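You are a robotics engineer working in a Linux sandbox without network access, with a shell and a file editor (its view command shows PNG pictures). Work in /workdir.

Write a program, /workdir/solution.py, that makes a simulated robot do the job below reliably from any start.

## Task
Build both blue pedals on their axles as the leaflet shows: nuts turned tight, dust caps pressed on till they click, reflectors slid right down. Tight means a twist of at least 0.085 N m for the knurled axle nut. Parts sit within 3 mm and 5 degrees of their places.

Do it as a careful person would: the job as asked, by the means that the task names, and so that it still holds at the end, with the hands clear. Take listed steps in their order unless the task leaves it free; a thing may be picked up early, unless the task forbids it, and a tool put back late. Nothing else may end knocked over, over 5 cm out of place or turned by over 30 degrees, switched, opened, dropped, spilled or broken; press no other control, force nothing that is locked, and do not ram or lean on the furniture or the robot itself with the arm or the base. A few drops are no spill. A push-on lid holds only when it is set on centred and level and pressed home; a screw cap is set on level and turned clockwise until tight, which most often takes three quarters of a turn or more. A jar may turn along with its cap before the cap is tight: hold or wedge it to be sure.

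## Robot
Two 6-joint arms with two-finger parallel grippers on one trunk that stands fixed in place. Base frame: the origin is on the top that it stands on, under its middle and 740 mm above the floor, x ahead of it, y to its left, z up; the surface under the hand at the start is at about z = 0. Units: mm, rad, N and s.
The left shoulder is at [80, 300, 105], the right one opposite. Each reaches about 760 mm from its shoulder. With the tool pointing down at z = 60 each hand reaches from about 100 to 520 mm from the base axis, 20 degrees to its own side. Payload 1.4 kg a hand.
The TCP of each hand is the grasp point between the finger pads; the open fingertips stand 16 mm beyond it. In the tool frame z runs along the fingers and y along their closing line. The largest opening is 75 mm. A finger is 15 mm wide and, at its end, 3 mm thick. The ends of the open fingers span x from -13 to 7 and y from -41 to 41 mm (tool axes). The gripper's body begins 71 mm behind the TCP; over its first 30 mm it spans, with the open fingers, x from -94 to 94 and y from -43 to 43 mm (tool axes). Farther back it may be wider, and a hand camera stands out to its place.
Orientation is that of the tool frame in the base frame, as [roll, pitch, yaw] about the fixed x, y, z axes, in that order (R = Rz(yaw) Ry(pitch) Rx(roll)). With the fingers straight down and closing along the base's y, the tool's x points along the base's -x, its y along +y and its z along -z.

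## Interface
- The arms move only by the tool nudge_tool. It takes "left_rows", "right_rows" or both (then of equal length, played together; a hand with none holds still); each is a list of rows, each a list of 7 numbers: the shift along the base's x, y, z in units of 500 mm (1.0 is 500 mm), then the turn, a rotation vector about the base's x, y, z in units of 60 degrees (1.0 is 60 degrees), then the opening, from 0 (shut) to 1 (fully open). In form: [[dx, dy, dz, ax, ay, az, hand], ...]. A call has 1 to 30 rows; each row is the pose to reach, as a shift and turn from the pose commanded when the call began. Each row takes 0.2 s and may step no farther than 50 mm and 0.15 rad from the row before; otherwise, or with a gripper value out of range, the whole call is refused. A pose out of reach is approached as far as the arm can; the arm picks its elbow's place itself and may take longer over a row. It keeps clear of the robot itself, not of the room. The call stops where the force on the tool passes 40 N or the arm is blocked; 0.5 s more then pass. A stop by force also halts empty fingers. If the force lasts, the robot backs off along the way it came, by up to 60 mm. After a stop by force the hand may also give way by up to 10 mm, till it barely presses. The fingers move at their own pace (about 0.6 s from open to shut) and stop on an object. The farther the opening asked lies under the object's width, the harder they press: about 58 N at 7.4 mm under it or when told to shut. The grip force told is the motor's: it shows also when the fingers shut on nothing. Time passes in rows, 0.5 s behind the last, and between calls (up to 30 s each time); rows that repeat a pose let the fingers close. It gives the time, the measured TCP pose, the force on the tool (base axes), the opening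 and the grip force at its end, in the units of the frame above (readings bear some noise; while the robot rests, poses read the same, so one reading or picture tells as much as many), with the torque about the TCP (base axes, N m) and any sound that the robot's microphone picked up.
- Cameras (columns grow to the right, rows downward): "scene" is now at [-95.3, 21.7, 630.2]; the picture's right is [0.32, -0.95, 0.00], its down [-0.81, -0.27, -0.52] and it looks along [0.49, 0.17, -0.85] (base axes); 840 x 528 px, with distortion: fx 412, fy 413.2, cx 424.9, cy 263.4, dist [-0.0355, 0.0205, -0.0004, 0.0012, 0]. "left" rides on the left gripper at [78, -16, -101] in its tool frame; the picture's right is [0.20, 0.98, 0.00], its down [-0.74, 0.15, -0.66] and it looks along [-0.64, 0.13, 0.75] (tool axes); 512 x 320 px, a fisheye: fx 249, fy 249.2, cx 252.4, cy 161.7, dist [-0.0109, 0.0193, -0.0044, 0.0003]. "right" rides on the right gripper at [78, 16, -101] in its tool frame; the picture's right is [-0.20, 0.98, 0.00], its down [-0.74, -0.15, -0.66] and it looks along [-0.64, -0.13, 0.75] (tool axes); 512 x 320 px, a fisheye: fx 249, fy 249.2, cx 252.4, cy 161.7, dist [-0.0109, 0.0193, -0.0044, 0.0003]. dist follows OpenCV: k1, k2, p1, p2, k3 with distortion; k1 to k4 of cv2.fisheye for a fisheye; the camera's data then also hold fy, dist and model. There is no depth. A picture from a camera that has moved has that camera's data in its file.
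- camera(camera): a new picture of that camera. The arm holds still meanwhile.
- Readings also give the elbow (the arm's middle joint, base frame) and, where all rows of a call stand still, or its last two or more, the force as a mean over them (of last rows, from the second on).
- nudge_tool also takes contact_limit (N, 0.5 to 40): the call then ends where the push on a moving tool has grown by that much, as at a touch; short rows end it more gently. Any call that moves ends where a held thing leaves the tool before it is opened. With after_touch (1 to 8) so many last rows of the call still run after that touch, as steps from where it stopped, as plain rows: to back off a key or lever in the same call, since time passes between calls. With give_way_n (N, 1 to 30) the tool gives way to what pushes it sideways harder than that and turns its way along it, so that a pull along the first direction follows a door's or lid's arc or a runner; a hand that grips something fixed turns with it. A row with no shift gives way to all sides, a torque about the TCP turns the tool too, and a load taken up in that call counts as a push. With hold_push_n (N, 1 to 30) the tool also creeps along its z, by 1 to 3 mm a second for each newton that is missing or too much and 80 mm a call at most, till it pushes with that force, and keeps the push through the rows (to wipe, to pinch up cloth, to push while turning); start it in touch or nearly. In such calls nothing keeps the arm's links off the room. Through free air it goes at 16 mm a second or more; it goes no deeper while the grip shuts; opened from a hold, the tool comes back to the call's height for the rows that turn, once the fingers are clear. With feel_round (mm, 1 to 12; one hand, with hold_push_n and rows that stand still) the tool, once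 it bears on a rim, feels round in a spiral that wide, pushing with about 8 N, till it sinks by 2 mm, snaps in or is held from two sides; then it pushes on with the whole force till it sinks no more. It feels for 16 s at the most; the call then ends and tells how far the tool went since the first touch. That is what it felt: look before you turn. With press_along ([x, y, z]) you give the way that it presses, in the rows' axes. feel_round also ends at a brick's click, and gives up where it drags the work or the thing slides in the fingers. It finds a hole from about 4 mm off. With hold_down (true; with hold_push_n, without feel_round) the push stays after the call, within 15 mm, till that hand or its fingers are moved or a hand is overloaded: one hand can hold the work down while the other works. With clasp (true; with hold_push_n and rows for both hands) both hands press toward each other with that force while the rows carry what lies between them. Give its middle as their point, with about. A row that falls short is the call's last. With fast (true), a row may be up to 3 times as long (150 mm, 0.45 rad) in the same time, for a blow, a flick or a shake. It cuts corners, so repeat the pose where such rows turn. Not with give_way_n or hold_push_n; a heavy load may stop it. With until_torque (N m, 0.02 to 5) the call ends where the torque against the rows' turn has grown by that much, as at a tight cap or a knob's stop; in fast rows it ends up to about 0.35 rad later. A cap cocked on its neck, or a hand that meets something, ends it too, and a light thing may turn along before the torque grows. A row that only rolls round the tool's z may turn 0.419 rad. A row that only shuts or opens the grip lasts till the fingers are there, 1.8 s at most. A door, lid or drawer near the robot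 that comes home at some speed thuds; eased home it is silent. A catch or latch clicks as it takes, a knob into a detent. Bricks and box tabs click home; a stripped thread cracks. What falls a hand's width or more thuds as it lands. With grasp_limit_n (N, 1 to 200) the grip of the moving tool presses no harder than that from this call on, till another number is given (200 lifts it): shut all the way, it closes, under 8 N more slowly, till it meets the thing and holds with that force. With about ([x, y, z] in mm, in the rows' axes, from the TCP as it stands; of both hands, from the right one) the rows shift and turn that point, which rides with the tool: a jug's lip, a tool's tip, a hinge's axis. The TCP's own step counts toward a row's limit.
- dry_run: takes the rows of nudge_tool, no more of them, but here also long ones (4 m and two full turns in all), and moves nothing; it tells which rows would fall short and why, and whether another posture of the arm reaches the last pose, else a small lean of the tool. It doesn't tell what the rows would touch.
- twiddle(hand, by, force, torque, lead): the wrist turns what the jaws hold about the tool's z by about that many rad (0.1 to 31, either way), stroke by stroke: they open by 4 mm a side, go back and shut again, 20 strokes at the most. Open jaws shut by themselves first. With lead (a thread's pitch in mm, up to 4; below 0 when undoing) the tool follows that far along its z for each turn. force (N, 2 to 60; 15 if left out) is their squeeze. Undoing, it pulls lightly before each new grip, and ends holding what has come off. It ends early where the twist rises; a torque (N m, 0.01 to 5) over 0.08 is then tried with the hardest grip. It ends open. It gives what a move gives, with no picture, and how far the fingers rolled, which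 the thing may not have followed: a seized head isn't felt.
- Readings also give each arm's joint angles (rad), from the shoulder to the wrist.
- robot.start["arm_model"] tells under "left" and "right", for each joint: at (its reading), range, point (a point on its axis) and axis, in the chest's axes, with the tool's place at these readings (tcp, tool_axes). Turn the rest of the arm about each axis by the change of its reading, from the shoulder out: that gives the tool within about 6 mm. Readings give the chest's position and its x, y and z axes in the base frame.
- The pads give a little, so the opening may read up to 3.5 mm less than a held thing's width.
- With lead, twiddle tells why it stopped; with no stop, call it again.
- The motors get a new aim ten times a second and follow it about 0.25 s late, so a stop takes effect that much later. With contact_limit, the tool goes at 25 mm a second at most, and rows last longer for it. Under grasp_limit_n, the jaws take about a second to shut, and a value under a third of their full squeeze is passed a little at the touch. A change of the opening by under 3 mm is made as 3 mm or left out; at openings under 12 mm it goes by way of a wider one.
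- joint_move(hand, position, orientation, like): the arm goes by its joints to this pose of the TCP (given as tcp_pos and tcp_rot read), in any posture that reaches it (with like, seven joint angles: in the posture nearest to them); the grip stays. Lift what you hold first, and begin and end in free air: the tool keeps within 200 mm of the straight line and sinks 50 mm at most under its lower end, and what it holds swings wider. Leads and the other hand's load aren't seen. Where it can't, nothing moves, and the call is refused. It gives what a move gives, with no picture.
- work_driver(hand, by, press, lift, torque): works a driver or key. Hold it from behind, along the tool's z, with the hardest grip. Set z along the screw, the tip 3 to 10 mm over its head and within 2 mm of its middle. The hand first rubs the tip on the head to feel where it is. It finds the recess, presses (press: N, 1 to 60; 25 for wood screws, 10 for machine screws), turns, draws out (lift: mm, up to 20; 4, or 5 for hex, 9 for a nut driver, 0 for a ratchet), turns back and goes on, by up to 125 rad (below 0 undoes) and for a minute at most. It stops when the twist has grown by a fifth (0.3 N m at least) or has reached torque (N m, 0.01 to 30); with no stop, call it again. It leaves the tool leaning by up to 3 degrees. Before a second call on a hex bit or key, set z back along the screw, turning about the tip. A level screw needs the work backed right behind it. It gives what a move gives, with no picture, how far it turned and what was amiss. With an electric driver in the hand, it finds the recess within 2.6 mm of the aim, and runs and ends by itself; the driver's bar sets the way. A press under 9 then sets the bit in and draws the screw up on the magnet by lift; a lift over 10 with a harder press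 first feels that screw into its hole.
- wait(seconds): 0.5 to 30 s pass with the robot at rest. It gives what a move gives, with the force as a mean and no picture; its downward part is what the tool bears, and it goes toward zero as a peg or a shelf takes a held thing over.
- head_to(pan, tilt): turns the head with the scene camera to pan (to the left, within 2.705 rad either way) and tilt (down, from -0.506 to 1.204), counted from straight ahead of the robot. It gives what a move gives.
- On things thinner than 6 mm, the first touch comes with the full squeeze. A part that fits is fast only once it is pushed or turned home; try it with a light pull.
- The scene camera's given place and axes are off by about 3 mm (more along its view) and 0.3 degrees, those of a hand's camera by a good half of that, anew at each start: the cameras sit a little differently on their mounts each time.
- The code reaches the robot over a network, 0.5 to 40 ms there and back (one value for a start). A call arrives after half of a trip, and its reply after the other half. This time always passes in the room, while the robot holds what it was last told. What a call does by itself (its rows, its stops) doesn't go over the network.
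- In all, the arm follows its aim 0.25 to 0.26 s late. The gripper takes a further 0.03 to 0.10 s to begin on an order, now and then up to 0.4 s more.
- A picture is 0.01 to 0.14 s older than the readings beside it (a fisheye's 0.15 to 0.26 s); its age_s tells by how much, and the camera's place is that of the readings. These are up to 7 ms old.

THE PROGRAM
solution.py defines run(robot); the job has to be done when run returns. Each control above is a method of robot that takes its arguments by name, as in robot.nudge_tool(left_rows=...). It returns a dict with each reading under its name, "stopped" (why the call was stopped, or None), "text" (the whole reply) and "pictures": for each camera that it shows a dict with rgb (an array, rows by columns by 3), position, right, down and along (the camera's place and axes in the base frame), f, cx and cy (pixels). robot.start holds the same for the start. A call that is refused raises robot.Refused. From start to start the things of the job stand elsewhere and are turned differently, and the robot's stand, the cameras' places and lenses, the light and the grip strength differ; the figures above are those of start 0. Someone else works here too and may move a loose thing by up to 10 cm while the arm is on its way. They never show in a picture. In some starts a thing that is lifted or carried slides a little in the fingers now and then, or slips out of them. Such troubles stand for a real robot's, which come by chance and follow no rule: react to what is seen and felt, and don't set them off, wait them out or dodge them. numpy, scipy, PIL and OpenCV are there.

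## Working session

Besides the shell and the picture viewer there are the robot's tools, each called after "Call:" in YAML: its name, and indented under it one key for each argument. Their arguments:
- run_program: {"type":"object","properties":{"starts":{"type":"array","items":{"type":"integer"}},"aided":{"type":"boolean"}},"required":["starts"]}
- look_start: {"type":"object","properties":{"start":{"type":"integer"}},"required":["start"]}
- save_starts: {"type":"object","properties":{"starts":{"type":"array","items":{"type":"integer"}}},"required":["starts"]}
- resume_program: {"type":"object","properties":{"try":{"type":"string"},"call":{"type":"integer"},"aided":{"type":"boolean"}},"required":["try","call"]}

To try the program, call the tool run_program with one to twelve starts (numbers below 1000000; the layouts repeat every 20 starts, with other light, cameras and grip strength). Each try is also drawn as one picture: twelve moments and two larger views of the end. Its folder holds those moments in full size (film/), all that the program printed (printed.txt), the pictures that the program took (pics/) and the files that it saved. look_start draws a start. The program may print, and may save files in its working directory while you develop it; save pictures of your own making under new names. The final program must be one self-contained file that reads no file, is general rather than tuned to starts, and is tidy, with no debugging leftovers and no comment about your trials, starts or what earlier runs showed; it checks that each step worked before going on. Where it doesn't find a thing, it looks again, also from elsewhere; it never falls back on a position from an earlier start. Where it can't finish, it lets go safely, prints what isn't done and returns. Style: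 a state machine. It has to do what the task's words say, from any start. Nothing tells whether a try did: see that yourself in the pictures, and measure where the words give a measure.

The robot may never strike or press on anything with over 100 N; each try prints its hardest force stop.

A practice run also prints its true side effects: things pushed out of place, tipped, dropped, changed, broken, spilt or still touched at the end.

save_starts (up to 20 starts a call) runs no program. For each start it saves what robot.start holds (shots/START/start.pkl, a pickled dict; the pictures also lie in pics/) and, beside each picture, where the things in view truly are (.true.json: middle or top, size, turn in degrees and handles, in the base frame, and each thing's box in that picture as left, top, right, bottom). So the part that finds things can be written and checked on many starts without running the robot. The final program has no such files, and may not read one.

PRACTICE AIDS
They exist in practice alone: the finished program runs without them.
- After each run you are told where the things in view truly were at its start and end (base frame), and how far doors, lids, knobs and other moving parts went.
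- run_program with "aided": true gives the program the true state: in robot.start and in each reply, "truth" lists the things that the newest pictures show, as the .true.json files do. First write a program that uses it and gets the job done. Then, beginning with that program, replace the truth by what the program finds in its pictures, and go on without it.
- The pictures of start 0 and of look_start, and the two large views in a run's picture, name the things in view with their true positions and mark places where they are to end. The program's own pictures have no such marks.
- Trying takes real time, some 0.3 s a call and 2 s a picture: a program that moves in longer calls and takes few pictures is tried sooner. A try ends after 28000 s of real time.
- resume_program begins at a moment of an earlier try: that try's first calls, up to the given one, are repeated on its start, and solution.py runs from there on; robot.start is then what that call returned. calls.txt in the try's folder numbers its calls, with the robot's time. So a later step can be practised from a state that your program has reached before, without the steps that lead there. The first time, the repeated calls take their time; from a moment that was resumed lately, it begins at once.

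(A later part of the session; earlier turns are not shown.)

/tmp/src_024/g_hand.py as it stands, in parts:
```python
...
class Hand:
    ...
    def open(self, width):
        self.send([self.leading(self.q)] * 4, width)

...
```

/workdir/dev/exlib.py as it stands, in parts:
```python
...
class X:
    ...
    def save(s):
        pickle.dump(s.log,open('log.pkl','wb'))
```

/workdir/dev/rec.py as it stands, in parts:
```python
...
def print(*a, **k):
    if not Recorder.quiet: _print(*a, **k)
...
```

```bash
cd /workdir; cat src/i_job.py
```

```text
# ---------------------------------------------------------------- the job

# In the leaflet's order; kind: heights of its foot where it meets its seat, is let go, and belongs
STEPS = {"red": (AXLE_TOP, 62, COLLAR), "body": (AXLE_TOP, 37, 37), "green": (AXLE_TOP, 114, 112.7),
         "nut": (AXLE_TOP, 125.8, 120), "cap": (131, 116.5, 115), "reflector": (101, 74, 49)}
STOCK = {"body": 2, "jig": 1, "rack": 1, "cap": 2, "nut": 2, "red": 2, "green": 2, "reflector": 4}
OUTLOOKS = ((-25, 290, 210, 15, -25), (-45, 340, 200, 15, 35), (-55, 300, 205, 12, -40))
FURTHER_OUTLOOKS = ((10, 280, 200, 15, 0), (0, 400, 190, 25, 0), (-35, 420, 190, 25, 0))
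AIMS = (0.0, 0.0, 1.6, -1.6)
PITCH = 1.0
SHORT_STROKE = np.radians(50)
TIGHT = 0.085
PATIENCE = 24


class Job:
    """The state machine: each state is a method that returns the next one."""

    def __init__(self, robot):
        self.robot, self.world = robot, World(robot.start)
        self.hands = [Hand(robot, self.world, side) for side in SIDES]
        self.hand, self.move = self.hands[0], None
        self.steps, self.seats = list(STEPS), {}
        self.origin, self.ways_back = None, None
        self.calibrated = False
        self.tries = self.setbacks = 0

    def run(self):
        state = self.unfold
        while state and self.setbacks < PATIENCE + 8:
            try:
                state = state()
            except (Trouble, self.robot.Refused, np.linalg.LinAlgError) as trouble:
                print("%s: %s" % (state.__name__, trouble))
                self.setbacks += 1
                state = self.let_go if self.hand.held and self.setbacks > PATIENCE + 4 else self.recover
        print("Not done: " + ", ".join(self.steps) if self.steps else "Both pedals are built.")

    # ---- helpers

    def loose(self, kind):
        seated = [seat.part for seat in self.seats.get(kind, [])]
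        return [thing for thing in self.world.known(kind) if thing not in seated]

    def missing(self):
        """The kinds that the present step lacks."""
        return [kind for kind in list(BOARDS) + self.steps[:1] if len(self.world.known(kind)) < STOCK[kind]]

    def seats_for(self, kind):
        if kind not in self.seats:
            carriers, spacing = self.world.known("jig"), AXLE_SPACING
            if kind == "reflector":
                carriers, spacing = [seat.part for seat in self.seats["body"]], SLOT_SPACING
            self.seats[kind] = [Seat(self.world, kind, carrier, upright(x, 0), STEPS[kind])
                                for carrier in carriers for x in (-spacing, spacing)]
        return self.seats[kind]

    def work_with(self, hand):
        for other in self.hands:
            if other is not hand:
                self.hand = other
                other.park()
        self.hand = hand

    def head_picture(self, pan):
        self.robot.head_to(pan=pan, tilt=1.0)
        self.robot.wait(seconds=0.5)
        return self.world.picture("scene", self.robot.camera(camera="scene")["pictures"]["scene"])

    def take_stock(self, picture):
        """Find what is not yet known; the rack is taken as full until a hand sees otherwise."""
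        world = self.world
        for kind, count in STOCK.items():
            while len(world.known(kind)) < count and find(world, picture, thing := Thing(kind)):
                for part, places in RACK_PLACES.items() if kind == "rack" else ():
                    for x, z in places:
                        world.put(Thing(part), upright(x, 0, z), [0.4, 0.4, 0.02, 1e-3, 1e-3, 0.02], thing)

    def gripping(self, rise):
        """Pose of the tool on or above the thing to be fetched."""
        move = self.move
        return shifted(footing(self.world, move.thing) @ grip_pose(move.thing.kind, move.first, move.lean), UP * rise)

    def holding(self, height):
        """Pose of the tool that puts the held thing's foot at a height of its seat."""
        tool, seat = inverse(self.hand.own), self.move.seat
        spin = self.move.last + np.pi / 2 - np.arctan2(tool[1, 1], tool[0, 1])
        if seat.kind in OBLONG:
            spin = np.round(spin / np.pi) * np.pi
        aim = AIMS[self.tries % len(AIMS)] * (height > seat.entry - 8)
        return seat.pose(height) @ upright(*carry(upright(0, 0, 0, self.move.last), (aim, 0, 0)), spin) @ tool

    def height(self):
        return self.world.pose(self.move.thing)[2, 3]

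    def strike_out(self, thing):
        self.world.drop(thing)
        for seat in self.seats.get(thing.kind, []):
            if seat.part is thing:
                seat.part = None

    def miss(self, thing, complaint):
        """Note that a thing was not got; strike it out when it is missed twice."""
        place = self.world.pose(thing)[:2, 3]
        self.world.misses.append((thing.kind, place))
        if self.world.refuted(thing.kind, place):
            self.strike_out(thing)
        raise Trouble(complaint)

    def sees(self, thing, spread):
        return self.world.seek(self.hand.look(thing), thing, spread)

    def confirm(self, thing, spread):
        """See a thing in its seat, or strike it out."""
        if not self.sees(thing, spread):
            self.strike_out(thing)
            raise Trouble("the " + thing.kind + " is not seen in its seat")

    def assume(self, thing, seat, height):
        """Take a thing to sit in a seat at a height."""
        pose = seat.pose(height)
        yaw = wrapped(yaw_of(self.world.pose(thing)) - yaw_of(pose), np.pi) * (thing.carrier in SIDES)
        base = inverse(self.world.pose(seat.carrier)) @ pose @ upright(0, 0, 0, yaw)
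        self.world.put(thing, base, seat.spread(0.3, 1.0, 0.005, 0.03), seat.carrier)

    # ---- getting to know the room

    def unfold(self):
        """Take both hands out of the head's view."""
        for self.hand in self.hands:
            self.hand.get_in_step(self.hand.outlook(0, 330, 165, 12))
            self.hand.follow([self.hand.outlook(0, 290, 215, 18), self.hand.outlook(20, 270, 215, 18)])
        return self.survey

    def survey(self):
        """Look over the table from the head; what is not seen in its place is sought elsewhere."""
        world = self.world
        for self.hand in self.hands:
            self.hand.park()
        picture = self.head_picture(0.0)
        world.observe(picture, world.things)
        unseen = [(thing, world.pose(thing)) for thing in world.things
                  if thing.carrier is None and world.in_sight(picture, thing)
                  and not world.seek(picture, thing, on_table(3, 0.05))]
        for thing, _ in unseen:
            world.drop(thing)
        world.clutter = clutter_heights(world, picture)
        for thing, pose in unseen:
            if not find(world, picture, thing):
                world.put(thing, pose, on_table(1, 0.01))
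        self.take_stock(picture)
        world.clutter = clutter_heights(world, picture)
        return self.search if self.missing() else self.choose

    def search(self):
        """Look again for what is missing: into its seats, and from other places."""
        for kind in set(self.missing()) & set(self.seats):
            for seat in self.seats[kind] + rack_seats(self.world, kind):
                if self.missing() and seat.vacant() and (view := best_view(self.hands, seat)):
                    self.look_into(seat, *view)
        for pan in (0.5, -0.5):
            if self.missing():
                self.take_stock(self.head_picture(pan))
        for hand, outlook in product(self.hands, OUTLOOKS + FURTHER_OUTLOOKS):
            if self.missing():
                self.work_with(hand)
                hand.travel(hand.outlook(*outlook))
                self.take_stock(hand.look())
            if self.missing() and outlook is OUTLOOKS[-1]:
                self.take_stock(self.head_picture(0.5 if hand.side == "left" else -0.5))
        if self.missing():
            self.world.misses.clear()
            self.setbacks += 4
            raise Trouble("can't find the " + self.missing()[0])
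        return self.choose

    def look_into(self, seat, hand, view):
        self.work_with(hand)
        hand.travel(hand.joints(view, self.world.joints_for(hand.side, view)), 50)
        picture, thing = hand.look(), Thing(seat.kind)
        for height in np.arange(seat.home, seat.entry + 5, 6):
            self.assume(thing, seat, height)
            if self.world.seek(picture, thing, seat.spread(0.7, 2.5, 0.03, 0.05), least=0.5) and seat.fits(thing):
                return
        self.world.drop(thing)

    def calibrate(self):
        """Learn each arm's errors from views of the known things."""
        for hand, outlook in product(self.hands, OUTLOOKS):
            self.work_with(hand)
            hand.travel(hand.outlook(*outlook))
            hand.look()
        self.calibrated = True
        return self.choose

    # ---- one part

    def choose(self):
        """Decide what the leaflet asks for next."""
        if not self.steps or self.setbacks >= PATIENCE:
            return self.finish
        if not self.calibrated:
            return self.calibrate
        kind = self.steps[0]
        seats = self.seats_for(kind)
        for seat in seats:
            if seat.part is None and (kind != "cap" or seat.fastened):
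                seat.part = next((thing for thing in self.loose(kind) if seat.holds(thing)), None)
            if seat.part and not seat.fastened:
                self.move = Transfer(0, seat.part, seat, *best_turning(self.hands, seat))
                return self.tighten
        empty = [seat for seat in seats if seat.part is None]
        if not empty:
            self.steps.pop(0)
            return self.choose
        things = self.loose(kind)
        if not things:
            return self.survey
        for thing, seat in product(things, empty):
            if seat.blocked_by(thing):
                things, empty = [thing], [seat]
        self.move = next_transfer(self.hands, things, empty)
        if np.isinf(self.move.cost):
            self.setbacks += 1
            self.move = stopover(self.hands, self.move.thing, self.move.seat)
        return self.approach

    def approach(self):
        """Bring the open fingers just above the thing."""
        hand, thing = self.move.hand, self.move.thing
        tips, width = GRIPS[thing.kind]
        self.work_with(hand)
        hand.travel(hand.joints(self.gripping(thing.shape.height - tips + 25),
                                self.world.joints_for(hand.side, self.gripping(0))), width + FINGER_ROOM)
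        if self.sees(thing, on_table(3, 0.1)):
            hand.settle(self.gripping(thing.shape.height - tips + 6), 0.7)
            if self.sees(thing, on_table(2, 0.05)):
                return self.grasp
        self.miss(thing, "the " + thing.kind + " is not where it was")

    def grasp(self):
        """Lower the fingers round the thing, shut them and lift it."""
        hand, thing = self.hand, self.move.thing
        for push in (0, 1, 4):
            hand.glide(self.gripping(-push))
            short = hand.pose[2, 3] - self.gripping(0)[2, 3]
            if short < 1.5 + push / 2:
                break
        else:
            self.miss(thing, "the fingers met something")
        if short < -2.5:
            hand.glide(self.gripping(-1))
        hand.shut(200)
        if not hand.grips(thing):
            self.miss(thing, "the fingers have not got the " + thing.kind)
        hand.take(thing)
        self.origin, self.ways_back, self.tries = self.world.pose(thing)[:2, 3], None, 0
        hand.rise(20)
        hand.watch()
        return self.bring

    def bring(self):
        """Carry the thing to above its seat."""
        hand, seat = self.hand, self.move.seat
        hand.travel(hand.joints(self.holding(seat.entry + 15),
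                                self.world.joints_for(hand.side, self.holding(seat.entry))))
        if seat.carrier in self.world.known("body"):
            self.world.loosen(seat.carrier, [0.1, 0.1, 0, 0, 0, 0.02])
        hand.watch()
        return self.align

    def align(self):
        """Hold the thing just over its seat, till the camera sees it in line."""
        hand, entry = self.hand, self.move.seat.entry
        for _ in range(4):
            foot = hand.own[:3, 3]
            hand.settle(self.holding(entry + 4), 0.4, foot)
            hand.watch()
            miss = self.world.pose(hand.held)[:3, 3] - (self.holding(entry + 4) @ hand.own)[:3, 3]
            if np.linalg.norm(miss[:2]) < 0.55:
                break
        return self.insert

    def insert(self):
        """Slide the thing down in stages, pushing a little harder where it catches."""
        hand, seat = self.hand, self.move.seat
        pressed = seat.kind in ("body", "nut", "cap") and seat.carrier is not None
        low = seat.low if pressed else seat.low + hand.overhang
        first, hand.sounds = max(seat.entry - 7, low), []
        for height in np.linspace(first, low, int(np.ceil((first - low) / 22)) + 1):
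            for push in (0, 6) if height == first else (0, 6, 16, 30):
                hand.glide(self.holding(height - push), 3)
                if self.height() < height + 3:
                    break
            else:
                if seat.carrier is not None:
                    raise Trouble("the " + seat.kind + " catches at a height of %.0f mm" % self.height())
        if push and not pressed:
            hand.relax()
        return self.press_home if pressed else self.release

    def press_home(self):
        """Press the thing onto its stop; a cap, till it clicks."""
        hand, seat = self.hand, self.move.seat
        for force in range(6, 43, 4) if seat.kind == "cap" else (4, 8):
            clicked = hand.heard_click
            hand.press(self.holding(self.height()), force)
            if clicked or np.linalg.norm(seat.place_of(hand.held)[:2]) > 3 + force / 8:
                break
        hand.relax()
        if seat.kind == "cap":
            seat.fastened = hand.heard_click
            if not seat.fastened:
                raise Trouble("the cap has not clicked")
        else:
            hand.watch()
            if self.height() > seat.low + 1.3:
                raise Trouble("the " + seat.kind + " is not down")
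        return self.release

    def release(self):
        """Open the fingers and draw them up."""
        hand, thing, seat = self.hand, self.move.thing, self.move.seat
        tips, width = GRIPS[thing.kind]
        rest = self.height() if self.height() > seat.low + 4 else seat.low if thing.kind == "nut" else seat.home
        rise = max(seat.entry + 13, rest + thing.shape.height + 20) - self.height() - tips
        self.assume(thing, seat, rest)
        hand.held = None
        hand.open(width + FINGER_ROOM)
        hand.rise(rise)
        self.tries = 0
        return self.check

    def check(self):
        """See where the thing has come to rest."""
        thing, seat = self.move.thing, self.move.seat
        self.confirm(thing, seat.spread(0.7, 2.5 + (seat.low - seat.home) / 4, 0.03, 0.05))
        if thing.kind == "reflector" and self.height() > seat.home + 1.5 and self.tries < 3:
            self.tries += 1
            return self.tamp
        return self.choose

    def tamp(self):
        """Slide a reflector right down with the shut fingertips."""
        hand, (_, thing, seat, _, lean, _, heading) = self.hand, self.move
        tips, width = GRIPS[thing.kind]

        def tool(height):
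            return seat.pose(height + thing.shape.height - tips) @ grip_pose(thing.kind, heading, lean)

        hand.open(0)
        hand.settle(tool(self.height() + 5), 0.7)
        for push in (5, 14, 26, 42)[:self.tries + 1]:
            hand.glide(tool(seat.home - push), 3)
        self.assume(thing, seat, seat.home)
        hand.rise(22)
        hand.open(width + FINGER_ROOM)
        return self.check

    # ---- the nut

    def tighten(self):
        """Run the nut down stroke by stroke, till it has twice withstood more than the asked twist."""
        _, nut, seat, hand, lean, first, last = self.move
        world, width, middle = self.world, GRIPS["nut"][1] + 10, min(first, last + SHORT_STROKE)

        def tool(heading, rise=0.0):
            return seat.pose(self.height() + rise) @ grip_pose("nut", heading, lean)

        def swing(begin, end, sink=0.0):
            shares = np.linspace(0, 1, int(abs(end - begin) / 0.09) + 2)[1:]
            return hand.through([tool(begin + (end - begin) * share, -sink * share) for share in shares])

        def stroke(begin, force=None, sink=0.0):
            """Go back to a heading and turn from there; tells the twist at the end."""
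            swing(last, begin)
            if force:
                hand.shut(force)
                if not hand.grips(nut):
                    self.miss(nut, "the fingers have not got the nut")
            twist = swing(begin, last, sink)[hand.side + "_ft_torque"][2]
            if force:
                hand.open(width)
            return twist

        self.work_with(hand)
        hand.travel(hand.joints(tool(last, 22), world.joints_for(hand.side, tool(last))), width)
        self.confirm(nut, [0.3, 0.3, 2, 0, 0, 0])
        hand.settle(tool(last, 13), 0.7)
        hand.glide(tool(last))
        idle, start = np.mean([stroke(middle) for _ in range(3)]), self.height()
        turned, seen_at, firm, sink = 0.0, 0.0, 0, 0.0
        while turned < (start - seat.home) / PITCH + 4:
            if turned > seen_at + 0.6:
                world.loosen(nut, [0, 0, 0.4, 0, 0, 0])
                self.sees(nut, [0.3, 0.3, 2, 0, 0, 0])
                seen_at, sink = turned, 6.0 * (self.height() > max(start - PITCH / 2, seat.home + 2))
            near = self.height() < seat.home + 1.2
            begin = middle if firm or self.height() < seat.home + 0.2 else first
            force = np.clip(40 + 10 * (turned - (start - seat.home) / PITCH), 40, 60) if near else 25
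            firm = firm + 1 if stroke(begin, force, sink) - idle > TIGHT + 0.02 else 0
            if firm >= 2 and near:
                seat.fastened = True
                hand.rise(20)
                return self.choose
            turns = (begin - last) / (2 * np.pi)
            turned += turns
            if self.height() > seat.home + turns * PITCH and not firm:
                nut.base = shifted(nut.base, -UP * turns * PITCH)
        self.setbacks += 2
        raise Trouble("the nut does not get tight")

    # ---- when something goes wrong, and the end

    def recover(self):
        """Get the hand free; then try the seat again, or look where things are now."""
        hand = self.hand
        if hand.held and not hand.grips(hand.held):
            self.strike_out(hand.held)
            hand.held = None
        if not hand.held:
            hand.bumps.append(hand.pose)
            pinching = hand.arm.grip > 5 and hand.arm.width > 3
            hand.open(min(hand.arm.width + FINGER_ROOM, 75) if pinching else hand.arm.opening)
        elif np.linalg.norm(self.move.seat.place_of(hand.held)[:2]) < 3 and not hand.comes_loose():
            return self.release
        hand.rise(10)
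        for each in self.hands:
            if not each.arm.in_step:
                each.get_in_step(each.leading(each.lifted(each.q, 10)))
        if not hand.held:
            return self.survey if self.setbacks < PATIENCE else self.finish
        self.tries += 1
        return self.bring if self.tries < len(AIMS) and self.setbacks < PATIENCE else self.set_down

    def set_down(self):
        """Take the held thing to the next free place, where it can be gripped anew."""
        if self.ways_back is None:
            self.ways_back = ways_back(self.move, self.origin)
        if not self.ways_back:
            return self.let_go
        self.move, self.tries = self.ways_back.pop(0), len(AIMS)
        return self.bring

    def let_go(self):
        """Lower the held thing onto whatever is under it, for the fingers to open there."""
        hand = self.hand
        gap = Room(self.world).gaps(carry(hand.pose, hand.points()))[0]
        self.strike_out(hand.held)
        hand.held = None
        hand.glide(shifted(hand.pose, -UP * max(gap, 0)))
        return self.recover

    def finish(self):
        """Take both hands clear."""
        for self.hand in self.hands:
            self.hand.park()
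        return None


def run(robot):
    Job(robot).run()
```

```bash
cd /workdir; grep -n "left the tool" runs/024_start204/calls.txt | cut -c1-300; head -5 runs/024_start204/calls.txt | cut -c1-300; wc -l runs/024_start204/calls.txt; ls runs/024_start204/pics | grep png | tr '\n' ' '; echo; grep -n "left the tool" runs/024_start205/calls.txt | cut -c1-300; wc -l runs/024_start205/calls.txt
```

```text
1 0.9 s joint_move
2 3.5 s nudge_tool
3 4.4 s joint_move
4 6.9 s nudge_tool
5 8.0 s head_to
437 runs/024_start204/calls.txt
000_left.png 000_right.png 000_scene.png 008_scene.png 011_left.png 013_left.png 016_left.png 020_right.png 023_right.png 026_right.png 097_left.png 101_left.png 105_left.png 107_left.png 110_left.png 121_left.png 128_left.png 139_left.png 174_right.png 177_right.png 181_right.png 183_right.png 186_right.png 194_right.png 198_right.png 208_right.png 212_left.png 214_left.png 218_left.png 228_scene.png 230_right.png 234_left.png 237_scene.png 240_scene.png 242_left.png 244_left.png 247_left.png 250_scene.png 252_left.png 254_left.png 256_left.png 260_right.png 262_right.png 265_right.png 268_scene.png 270_right.png 272_right.png 274_right.png 281_scene.png 283_right.png 287_left.png 290_scene.png 293_scene.png 295_left.png 297_left.png 299_left.png 303_scene.png 305_left.png 307_left.png 309_left.png 313_right.png 315_right.png 317_right.png 320_scene.png 322_right.png 324_right.png 326_right.png 333_scene.png 335_right.png 338_left.png 341_scene.png 344_scene.png 346_left.png 348_left.png 350_left.png 353_scene.png 355_left.png 357_left.png 359_left.png 362_right.png 365_right.png 367_right.png 370_scene.png 372_right.png 374_right.png 376_right.png 382_scene.png 384_right.png 387_left.png 390_scene.png 393_scene.png 395_left.png 397_left.png 399_left.png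 402_scene.png 404_left.png 406_left.png 408_left.png 411_right.png 413_right.png 416_right.png 419_scene.png 421_right.png 423_right.png 425_right.png 431_scene.png 433_right.png 436_left.png 439_scene.png 442_scene.png 444_left.png 446_left.png 448_left.png 451_scene.png 453_left.png 455_left.png 457_left.png 460_right.png 462_right.png 464_right.png 468_scene.png 470_right.png 472_right.png 474_right.png 
1359 runs/024_start205/calls.txt
```

```bash
cd /workdir; cat src/a_base.py src/b_picture.py src/c_shapes.py
```

```text
"""Builds two pedals on their axles: bearings, bodies, nuts, dust caps and reflectors.

Each picture refines one estimate of where the things and the hands truly are (World). A Hand moves
an arm to true poses. Job is the state machine that works through the leaflet and checks each step.
Lengths are in mm, angles in rad.
"""
from collections import namedtuple
from itertools import product

import cv2
import numpy as np
from scipy.ndimage import gaussian_filter1d
from scipy.optimize import linear_sum_assignment
from scipy.spatial import ConvexHull
from scipy.spatial.transform import Rotation

SIDES = ("left", "right")
UP = np.array([0.0, 0.0, 1.0])


# ---------------------------------------------------------------- poses

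def turn(vector):
    """Rotation matrix of a rotation vector."""
    return cv2.Rodrigues(np.array(vector, float))[0]


def turn_of(matrix):
    """Rotation vector of a rotation matrix."""
    return Rotation.from_matrix(matrix[:3, :3]).as_rotvec()


def frame(position=(0, 0, 0), rotation=None):
    pose = np.eye(4)
    pose[:3, 3] = position
    if rotation is not None:
        pose[:3, :3] = rotation
    return pose


def upright(x, y, z=0.0, yaw=0.0):
    return frame((x, y, z), turn(UP * yaw))


def nudged(six):
    return frame(six[:3], turn(six[3:]))


def inverse(pose):
    return frame(-pose[:3, :3].T @ pose[:3, 3], pose[:3, :3].T)


def carry(pose, points):
    return np.asarray(points, float) @ pose[:3, :3].T + pose[:3, 3]


def shifted(pose, shift):
    return frame(pose[:3, 3] + shift, pose[:3, :3])


def difference(goal, pose):
    """Shift and turn, in outer axes, that lead from pose to goal."""
    return np.r_[goal[:3, 3] - pose[:3, 3], turn_of(goal[:3, :3] @ pose[:3, :3].T)]


def between(first, last, share):
    step = difference(last, first) * share
    return frame(first[:3, 3] + step[:3], turn(step[3:]) @ first[:3, :3])


def yaw_of(pose):
    return np.arctan2(pose[1, 0], pose[0, 0])


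def wrapped(angle, period=2 * np.pi):
    return (angle + period / 2) % period - period / 2


def unit(vectors):
    return vectors / (np.linalg.norm(vectors, axis=-1, keepdims=True) + 1e-12)


def tool_axes(heading, lean, roll=0.0):
    """Fingers down, leaning out toward heading, then rolled about themselves."""
    return turn(UP * heading) @ turn((0, -lean, 0)) @ np.diag([-1.0, 1, -1]) @ turn(UP * roll)


# ---------------------------------------------------------------- arms

class Arm:
    """Kinematics of one arm, its readings and the command that it was last given."""

    JOINTS = [0, 1, 3, 4, 5, 6]
    STIFFNESS = np.array([80.0, 80, 80, 10, 10, 10])
    FRICTION = np.array([8.0, 2, 19, 23, 15, 13]) / 1000
    FRICTION_BY_LOAD = np.array([0.0, 3.2, 0, 0, 0, 0]) / 1000
    SAG = np.array([0.0, 3, 4, 0, 0, 0]) / 1000
    BACKLASH = np.array([3.2, 1.4, 0.6, 1.2, 2.4, 1.5]) / 1000

    def __init__(self, start, side):
        model = start["arm_model"][side]
        chest = np.array(start["chest position"], float).round()
        self.side = side
        self.home = np.array(model["at"])[self.JOINTS]
        self.limits = np.array(model["range"])[self.JOINTS]
        self.points = np.array(model["point"])[self.JOINTS] + chest
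        self.axes = unit(np.array(model["axis"])[self.JOINTS])
        self.rest = frame(np.array(model["tcp"]) + chest,
                          Rotation.from_matrix(np.array(model["tool_axes"]).T).as_matrix())
        self.foot = self.points[0]
        self.read(start)
        self.command, self.in_step = self.q.copy(), False
        self.opening = self.width
        self.play = np.zeros(6)

    def chain(self, q):
        """Tool pose, and each joint's axis and place."""
        rotation, shift = np.eye(3), np.zeros(3)
        axes, points = np.empty((6, 3)), np.empty((6, 3))
        for i in range(6):
            axes[i] = rotation @ self.axes[i]
            points[i] = rotation @ self.points[i] + shift
            rotation = rotation @ turn(self.axes[i] * (q[i] - self.home[i]))
            shift = points[i] - rotation @ self.points[i]
        return frame(shift, rotation) @ self.rest, axes, points

    def pose(self, q):
        return self.chain(q)[0]

    def jacobian(self, q, point=None):
        tool, axes, points = self.chain(q)
        point = tool[:3, 3] if point is None else point
        return np.vstack([np.cross(axes, point - points).T, axes.T])

    def joints_for(self, goal, q=None):
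        """Joint angles that reach a pose, or None."""
        if q is None:
            heading = np.arctan2(*(goal[:3, 3] - self.foot)[1::-1])
            roll = wrapped(np.arctan2(-goal[1, 0], -goal[0, 0]) - heading)
            q = self.home.copy()
            q[0], q[5] = heading * self.axes[0, 2], roll * np.sign(self.axes[5, 2])
        for _ in range(40):
            tool, axes, points = self.chain(q)
            error = difference(goal, tool)
            if np.abs(error[:3]).max() < 2e-3 and np.abs(error[3:]).max() < 2e-5:
                return q
            jacobian = np.vstack([np.cross(axes, tool[:3, 3] - points).T, axes.T])
            step = np.linalg.lstsq(jacobian, error, rcond=None)[0]
            q = q + step * min(1.0, 0.4 / np.abs(step).max())
        return None

    def room(self, q):
        """Distance of the nearest joint from its limit."""
        return -1.0 if q is None else min((q - self.limits[:, 0]).min(), (self.limits[:, 1] - q).min())

    def weight_torque(self, q):
        tool, axes, points = self.chain(q)
        masses = ((1, 1.3, (points[1] + points[2]) / 2), (2, 1.0, (points[2] + points[3]) / 2),
                  (3, 0.45, (points[3] + points[4]) / 2), (4, 0.4, points[5]),
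                  (5, 0.7, carry(tool, (-25, 0, -105))))
        torque = np.zeros(6)
        for link, mass, centre in masses:
            lever = centre - points[:link + 1]
            torque[:link + 1] += mass * 9.81e-3 * (axes[:link + 1, 1] * lever[:, 0] - axes[:link + 1, 0] * lever[:, 1])
        return torque

    def read(self, reply):
        """Blend the rounded pose and joint readings into one set of joint angles."""
        told = frame(reply[self.side + "_tcp_pos"],
                     Rotation.from_euler("xyz", reply[self.side + "_tcp_rot"]).as_matrix())
        q = np.array(reply[self.side + "_joint angles"], float)[self.JOINTS]
        weights = 1 / np.r_[[0.12] * 3, [0.0008] * 3, [0.0006] * 6]
        rows = np.vstack([self.jacobian(q), np.eye(6)]) * weights[:, None]
        error = np.r_[difference(told, self.pose(q)), np.zeros(6)] * weights
        self.q = q + np.linalg.lstsq(rows, error, rcond=None)[0]
        self.width = float(reply[self.side + "_width"])
        self.grip = float(reply[self.side + "_gripper_force"])

    def friction(self, q):
        """How far each command has to lead its joint before that slides."""
        return self.FRICTION + self.FRICTION_BY_LOAD * np.abs(self.weight_torque(q))

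    def take_up_play(self, start, commands):
        """Follow where each link sits in its backlash, from -1 to 1, through a move that began at start."""
        place, link, friction = start, start + self.play * self.BACKLASH, self.friction(self.q)
        for command in commands:
            place = np.clip(place, command + self.SAG - friction, command + self.SAG + friction)
            dragged = np.clip(link, place - self.BACKLASH, place + self.BACKLASH)
            link = np.where(np.abs(place - self.q) > 0.006, dragged, link)
        self.play = np.clip((link - self.q) / self.BACKLASH, -1, 1)

    def rows(self, commands, openings):
        """Rows of nudge_tool for a list of joint commands."""
        origin = self.pose(self.command)
        scale = np.r_[[500.0] * 3, [np.radians(60)] * 3]
        return [(difference(self.pose(q), origin) / scale).tolist() + [float(np.clip(opening / 75, 0, 1))]
                for q, opening in zip(commands, openings)]


# ---------------------------------------------------------------- pictures

class Picture:
    """One camera picture: its lens, and colour channels scaled by the colour of the table."""

    TABLE = np.array([150.0, 120.0, 90.0])
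    CHANNELS = {"light": (0.35, 0.45, 0.2), "dark": (-0.2, -0.25, -0.12), "wood": (1.0, 0.0, -0.5),
                "blue": (-0.6, 0.0, 0.6), "steel": (-0.66, 0.0, 1.1), "orange": (0.9, -1.2, 0.0),
                "red": (0.5, -1.0, 0.5), "green": (-0.5, 1.0, -0.5)}

    def __init__(self, name, data):
        self.name = name
        self.rgb = np.asarray(data["rgb"], np.float32)
        self.size = np.array(self.rgb.shape[1::-1])
        self.focal = np.array([data["f"], data.get("fy", data["f"])], float)
        self.centre = np.array([data["cx"], data["cy"]], float)
        self.dist = np.r_[np.array(data.get("dist", []), float), np.zeros(5)]
        self.fisheye = data.get("model") == "fisheye"
        axes = np.array([data["right"], data["down"], data["along"]], float).T
        self.told = frame(data["position"], Rotation.from_matrix(axes).as_matrix())
        self.planes = {}

    def distort(self, flat):
        k, (x, y), r2 = self.dist, flat.T, (flat ** 2).sum(1)
        if self.fisheye:
            return flat * (1 + r2 * (k[0] + r2 * (k[1] + r2 * (k[2] + r2 * k[3]))))[:, None]
        skew = np.c_[2 * k[2] * x * y + k[3] * (r2 + 2 * x * x), k[2] * (r2 + 2 * y * y) + 2 * k[3] * x * y]
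        return flat * (1 + r2 * (k[0] + r2 * (k[1] + r2 * k[4])))[:, None] + skew

    def pixels(self, points):
        """Pixels of points in the camera's axes."""
        if self.fisheye:
            radius = np.hypot(points[:, 0], points[:, 1]) + 1e-9
            flat = points[:, :2] * (np.minimum(np.arctan2(radius, points[:, 2]), 1.5) / radius)[:, None]
        else:
            flat = np.clip(points[:, :2] / np.maximum(points[:, 2:], 1e-3), -2, 2)
        return self.distort(flat) * self.focal + self.centre

    def rays(self, pixels):
        """Unit rays, in the camera's axes, through pixels."""
        seen = (np.asarray(pixels, float) - self.centre) / self.focal
        flat = seen.copy()
        for _ in range(4):
            flat += seen - self.distort(flat)
        if self.fisheye:
            angle = np.linalg.norm(flat, axis=1)
            return np.c_[flat * np.sinc(angle / np.pi)[:, None], np.cos(angle)]
        return unit(np.c_[flat, np.ones(len(flat))])

    def shows(self, pixels, margin=5):
        inside = ((pixels > margin) & (pixels < self.size - 1 - margin)).all(1)
        if self.fisheye:
            inside &= np.linalg.norm((pixels - self.centre) / self.focal, axis=1) < 1.0
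        return inside

    def balance(self, table_colour):
        self.rgb = self.rgb * (self.TABLE / np.maximum(table_colour, 10)).astype(np.float32)

    def plane(self, channel, blur=0.0):
        if (channel, blur) not in self.planes:
            plane = self.rgb @ np.float32(self.CHANNELS[channel])
            self.planes[channel, blur] = cv2.GaussianBlur(plane, (0, 0), blur) if blur else plane
        return self.planes[channel, blur]


def sampled(image, pixels):
    """Values of an image at a two-dimensional array of pixels."""
    return cv2.remap(image, pixels.astype(np.float32), None, cv2.INTER_LINEAR, borderMode=cv2.BORDER_REPLICATE)


# ---------------------------------------------------------------- shapes

SPACING = 2.0


def segment(first, last):
    """Points, directions and statistical weights along a straight edge."""
    first, last = np.array(first, float), np.array(last, float)
    length = np.linalg.norm(last - first)
    count = int(np.clip(length / SPACING + 0.3, 2, 14 + length / 8))
    share = (np.arange(count)[:, None] + 0.5) / count
    weight = min(0.5 + length / 15, 3.0) / count
    return np.c_[first + (last - first) * share, np.tile(unit(last - first), (count, 1)), np.full(count, weight)]


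def circle(x, y, z, radius):
    count = 32 if radius > 5 else 16
    angle = np.arange(count) * 2 * np.pi / count
    cos, sin, one = np.cos(angle), np.sin(angle), np.ones(count)
    return np.c_[x + radius * cos, y + radius * sin, z * one, -sin, cos, 0 * one, one / 5]


def rectangle(x, y, z, length, width):
    corners = [(x + i * length / 2, y + j * width / 2, z) for i, j in ((-1, -1), (1, -1), (1, 1), (-1, 1))]
    return np.vstack([segment(corners[i - 1], corners[i]) for i in range(4)])


class Hull:
    """A convex solid."""

    def __init__(self, corners):
        self.corners = np.array(corners, float)
        hull = ConvexHull(self.corners)
        self.planes = np.unique(hull.equations.round(6), axis=0)
        creases = {tuple(sorted(np.delete(facet, k)))
                   for facet, beside, plane in zip(hull.simplices, hull.neighbors, hull.equations)
                   for k in range(3) if plane[:3] @ hull.equations[beside[k], :3] < 0.9999}
        self.edges = np.vstack([segment(*self.corners[list(pair)]) for pair in sorted(creases)])

    def trace(self, eye):
        return self.edges

    def hit(self, eye, rays):
        """How far each ray goes till it enters the solid."""
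        slope = rays @ self.planes[:, :3].T
        reach = -(self.planes[:, :3] @ eye + self.planes[:, 3]) / np.where(slope == 0, 1e-12, slope)
        enter = np.where(slope < 0, reach, 0).max(1)
        return np.where(enter < np.where(slope >= 0, reach, np.inf).min(1), enter, np.inf)


class Box(Hull):
    """An upright block."""

    def __init__(self, x, y, length, width, low, high):
        super().__init__([(x + i * length / 2, y + j * width / 2, z)
                          for i in (-1, 1) for j in (-1, 1) for z in (low, high)])
        self.middle = np.array([x, y, (low + high) / 2])


class Rod:
    """An upright cylinder."""

    def __init__(self, x, y, diameter, low, high):
        self.middle, self.radius, self.low, self.high = np.array([x, y], float), diameter / 2, low, high
        self.edges = np.vstack([circle(x, y, z, self.radius) for z in (low, high)])
        self.corners = self.edges[:, :3]

    def trace(self, eye):
        away = eye[:2] - self.middle
        spread = np.arccos(min(1.0, self.radius / (np.linalg.norm(away) + 1e-9)))
        angles = np.arctan2(away[1], away[0]) + np.array([-spread, spread])
        sides = self.middle + self.radius * np.c_[np.cos(angles), np.sin(angles)]
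        return np.vstack([self.edges] + [segment((*side, self.low), (*side, self.high)) for side in sides])

    def hit(self, eye, rays):
        away = eye[:2] - self.middle
        square = (rays[:, :2] ** 2).sum(1) + 1e-12
        nearest = -(rays[:, :2] @ away) / square
        chord = nearest ** 2 - (away @ away - self.radius ** 2) / square
        half = np.sqrt(np.maximum(chord, 0))
        ends = (np.array([[self.low], [self.high]]) - eye[2]) / np.where(rays[:, 2] == 0, 1e-12, rays[:, 2])
        enter = np.maximum(np.maximum(nearest - half, ends.min(0)), 0)
        return np.where((chord > 0) & (enter < np.minimum(nearest + half, ends.max(0))), enter, np.inf)


RISES, FALLS, CHANGES, STRIPE = 1, -1, 0, 2


class Shape:
    """Solids, and the edges by which a picture shows them.

    An outline is (solids, channel, kind); a mark is (loop on a level face, channel, kind).
    The kind tells what the channel does on the way in across the edge.
    From afar, a small thing may show other marks.
    """

    def __init__(self, solids, outlines=(), marks=(), far_marks=None):
        self.solids, self.outlines, self.marks, self.far_marks = solids, outlines, marks, far_marks or marks
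        self.corners = np.vstack([solid.corners for solid in solids])
        self.middle = (self.corners.min(0) + self.corners.max(0)) / 2
        self.reach = np.linalg.norm(self.corners - self.middle, axis=1).max()
        self.height = self.corners[:, 2].max()

    def hit(self, eye, rays, solids=None):
        depth = np.full(len(rays), np.inf)
        near = np.linalg.norm(np.cross(rays, self.middle - eye), axis=1) < self.reach
        if near.any():
            depth[near] = np.min([solid.hit(eye, rays[near]) for solid in solids or self.solids], axis=0)
        return depth


# ---------------------------------------------------------------- the things of the job

AXLE_SPACING, AXLE_TOP, SHOULDER, COLLAR = 70.0, 128.0, 106.0, 34.0
SLOT_SPACING = 37.2
RACK_PLACES = {"red": [(-110, 13), (110, 13)], "green": [(-165, 13), (165, 13)],
               "reflector": [(-54, 5), (-18, 5), (18, 5), (54, 5)]}
# kind: height of the fingertips above its foot, and its width between the fingers
GRIPS = {"red": (-1.5, 22.0), "green": (1.0, 19.0), "body": (66.5, 26.3), "nut": (2.0, 18.0), "cap": (6.0, 27.0),
         "reflector": (30.0, 7.0)}
OBLONG = ("body", "reflector")
BOARDS = ("jig", "rack")


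def finger_shape(sign):
    rings = ((16, -3.6, 2.7), (6, -13.0, 4.55), (-10, -25.1, 7.4), (-48, -53.0, 23.5))
    blade = [Hull([(x, sign * y, z) for z, far, thick in rings[i:i + 2] for x in (7, far) for y in (0, thick)])
             for i in range(3)]
    root = [Box(-20, sign * 11, 60, 30, -75, -48), Box(-20, -sign * 10, 62, 65, -75, -61)]
    return Shape(blade + root, [(blade[:2], "wood", FALLS)])


def jig_shape():
    ends = (-AXLE_SPACING, AXLE_SPACING)
    collars = [Rod(x, 0, 15.0, 19.4, COLLAR) for x in ends]
    shafts = [Rod(x, 0, 12.0, COLLAR, SHOULDER) for x in ends]
    tips = [Rod(x, 0, 7.8, SHOULDER, AXLE_TOP) for x in ends]
    posts = [Box(x, y, 12.1, 5.6, 19.4, 49.9) for x in (-107.1, 107.1) for y in (-18.3, 18.3)]
    screws = np.vstack([circle(x, y, 20.4, 3.7) for x in (-121.1, 0, 121.1) for y in (-22.9, 22.9)])
    screws[:, 6] /= 2
    marks = [(rectangle(0, 0, 19.4, 259.8, 63.7), "wood", RISES), (screws, "blue", RISES)]
    marks += [(rectangle(*post.middle[:2], 49.9, 12.1, 5.6), "wood", RISES) for post in posts]
    return Shape([Box(0, 0, 259.8, 63.7, 0, 19.4)] + collars + shafts + tips + posts,
                 [(collars, "wood", FALLS), (tips, "wood", CHANGES)], marks)


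def rack_shape():
    stands = [Rod(x, 0, 14, 0, z) for x, z in RACK_PLACES["red"] + RACK_PLACES["green"]]
    marks = [(rectangle(0, 0, 5.0, 370, 35.7), "wood", RISES), (rectangle(0, 0, 23.7, 150, 36), "wood", RISES)]
    return Shape([Box(0, 0, 370, 35.7, 0, 5.0), Box(0, 0, 150, 36, 0, 23.7)] + stands, [], marks)


def body_shape():
    solids = [Rod(0, 0, 28.0, 0, 10.5), Rod(0, 0, 19.6, 10.5, 70.1), Rod(0, 0, 26.3, 70.1, 78.0),
              Box(0, 0, 60.8, 15.6, 0.7, 7.7), Box(0, 0, 60.8, 15.6, 56.6, 64.0)]
    solids += [Box(x, 0, 12.6, 23.7, 0.8, 64.1) for x in (-36.7, 36.7)]
    slots = [(rectangle(x, 0, 64.1, 8.0, 16.7), "light", FALLS) for x in (-SLOT_SPACING, SLOT_SPACING)]
    return Shape(solids, [(solids, "blue", RISES)], [(circle(0, 0, 75.4, 5.7), "light", FALLS)] + slots)


def bearing_shape(colour, diameter, height, seal, bore):
    marks = [(circle(0, 0, height, seal), channel, STRIPE) for channel in (colour, "dark")]
    marks += [(circle(0, 0, height - 0.8, bore), "steel", FALLS)]
    return Shape([Rod(0, 0, diameter, 0, height)], [], marks)


def nut_shape():
    rim, bore = circle(0, 0, 10.9, 8.55), circle(0, 0, 10.6, 3.9)
    marks = [(rim, "steel", RISES), (rim, "wood", CHANGES), (bore, "steel", FALLS), (bore, "light", FALLS)]
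    far_marks = [(circle(0, 0, 10.2, 8.45), "steel", RISES), (circle(0, 0, 9.9, 3.7), "light", FALLS)]
    return Shape([Rod(0, 0, 17.1, 0, 10.9)], [], marks, far_marks)


def cap_shape():
    solids = [Rod(0, 0, 26.3, 0, 19.3)]
    return Shape(solids, [(solids, "wood", FALLS)])


def reflector_shape():
    rings = ((0, 2.5, 6.8), (2.5, 3.5, 7.9), (61.5, 3.5, 7.9), (64, 2.5, 6.8))
    solids = [Hull([(i * x, j * y, z) for z, x, y in rings for i in (-1, 1) for j in (-1, 1)])]
    top, channels = rectangle(0, 0, 64, 5.0, 13.6), ("orange", "wood")
    return Shape(solids, [(solids, channel, RISES) for channel in channels],
                 [(top, channel, CHANGES) for channel in channels])


FINGERS = {sign: finger_shape(sign) for sign in (-1, 1)}
SHAPES = {"jig": jig_shape(), "rack": rack_shape(), "body": body_shape(), "nut": nut_shape(), "cap": cap_shape(),
          "red": bearing_shape("red", 22, 8, 8.62, 6.15), "green": bearing_shape("green", 19, 7, 6.72, 4.1),
          "reflector": reflector_shape()}
```

```bash
cd /workdir; python3 -c "
from PIL import Image
d='runs/024_start204/pics/'
a=Image.open(d+'228_scene.png'); print(a.size)
im=Image.new('RGB',(1536,640+528))
for i,n in enumerate(['212_left','214_left','218_left','242_left','244_left','254_left']):
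    im.paste(Image.open(d+n+'.png'),(512*(i%3),320*(i//3)))
im.paste(a,(0,640))
im.paste(Image.open(d+'237_scene.png').crop((300,100,648,364)).resize((696,528),Image.LANCZOS),(840,640))
im.save('/tmp/v.png')
"
```

```text
(840, 528)
```

View /tmp/v.png

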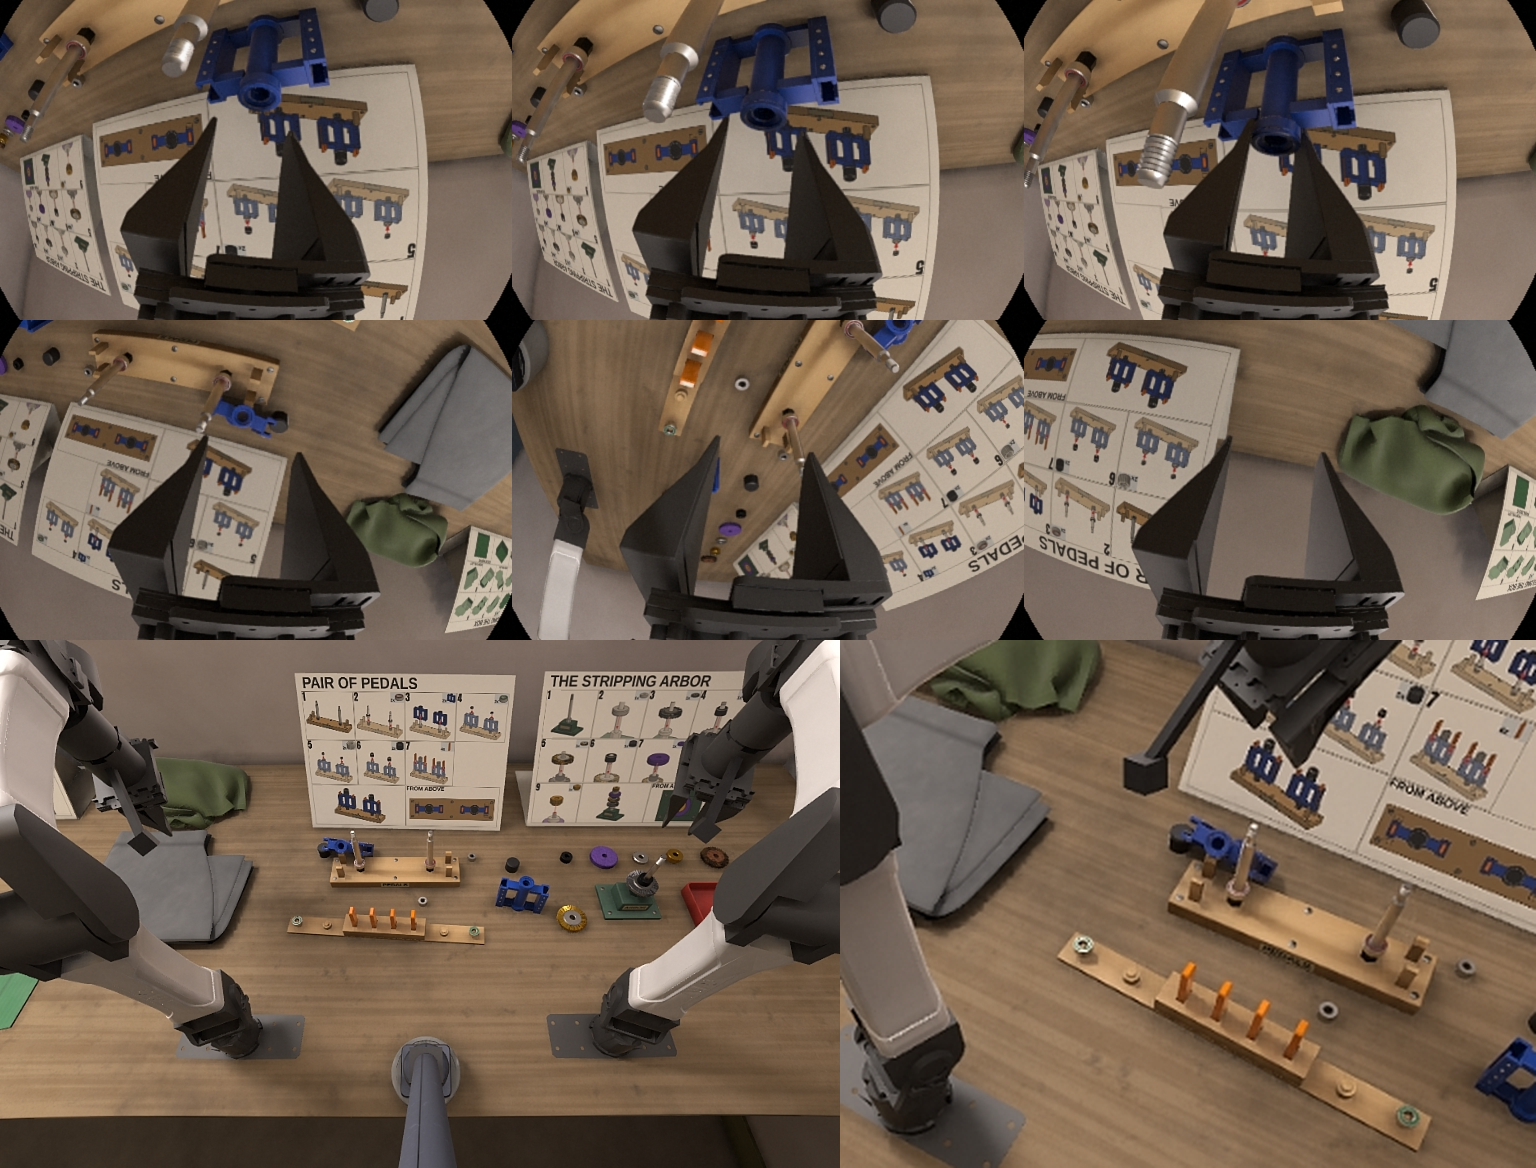

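```bash
cd /workdir; ls runs/024_start205/pics | grep png | sort -n | tr '\n' ' '; echo; awk '{print $4}' runs/024_start205/calls.txt | sort | uniq -c; grep -n head_to runs/024_start205/calls.txt; ls runs/024_start205/film
```

```text
000_left.png 000_right.png 000_scene.png 008_scene.png 011_left.png 013_left.png 016_left.png 020_right.png 023_right.png 026_right.png 140_left.png 147_left.png 150_left.png 153_left.png 156_left.png 163_left.png 175_left.png 184_left.png 223_left.png 229_left.png 232_left.png 234_left.png 237_left.png 248_left.png 256_left.png 264_left.png 267_left.png 271_left.png 275_left.png 277_left.png 279_left.png 287_left.png 292_left.png 303_left.png 306_left.png 310_right.png 313_right.png 316_right.png 319_right.png 321_right.png 331_right.png 341_right.png 351_right.png 361_right.png 373_right.png 376_right.png 494_left.png 500_left.png 504_left.png 506_left.png 508_left.png 518_left.png 528_left.png 537_left.png 543_left.png 584_left.png 588_left.png 591_left.png 593_left.png 596_left.png 605_left.png 614_left.png 619_left.png 621_left.png 624_left.png 627_left.png 630_left.png 632_left.png 641_left.png 651_left.png 655_left.png 661_left.png 664_left.png 667_left.png 688_left.png 698_left.png 708_left.png 717_left.png 727_left.png 737_left.png 746_left.png 756_left.png 765_left.png 775_right.png 784_right.png 787_right.png 789_right.png 791_right.png 799_right.png 802_right.png 809_right.png 815_right.png 824_right.png 831_right.png 834_right.png 838_left.png 857_left.png 866_left.png 876_left.png 885_left.png 895_left.png 904_left.png 914_left.png 923_left.png 932_left.png 954_left.png 966_scene.png 969_left.png 1003_left.png 1024_left.png 1046_left.png 1067_left.png 1089_left.png 1104_scene.png 1107_left.png 1136_left.png 1144_left.png 1149_left.png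 1153_left.png 1155_left.png 1157_left.png 1164_left.png 1176_left.png 1178_left.png 1183_left.png 1187_left.png 1189_left.png 1191_left.png 1201_left.png 1208_left.png 1219_left.png 1247_left.png 1251_left.png 1254_left.png 1256_left.png 1258_left.png 1267_left.png 1276_left.png 1286_left.png 1294_left.png 1314_left.png 1323_left.png 1326_left.png 1328_left.png 1330_left.png 1337_left.png 1342_left.png 1346_left.png 1351_left.png 1354_left.png 1356_left.png 1358_left.png 1368_left.png 1373_left.png 1375_left.png 1381_left.png 1384_left.png 1386_left.png 1388_left.png 1397_left.png 1406_left.png 1416_left.png 1423_left.png 1428_left.png 
    161 camera
    344 dry_run
      3 head_to
      4 joint_move
    844 nudge_tool
      3 wait
5:5 8.0 s head_to
902:902 1570.6 s head_to
1037:1037 1900.7 s head_to
00_0s.png
01_56s.png
02_130s.png
03_225s.png
04_355s.png
05_680s.png
06_843s.png
07_1161s.png
08_1434s.png
09_1747s.png
10_2346s.png
11_2502s.png
```

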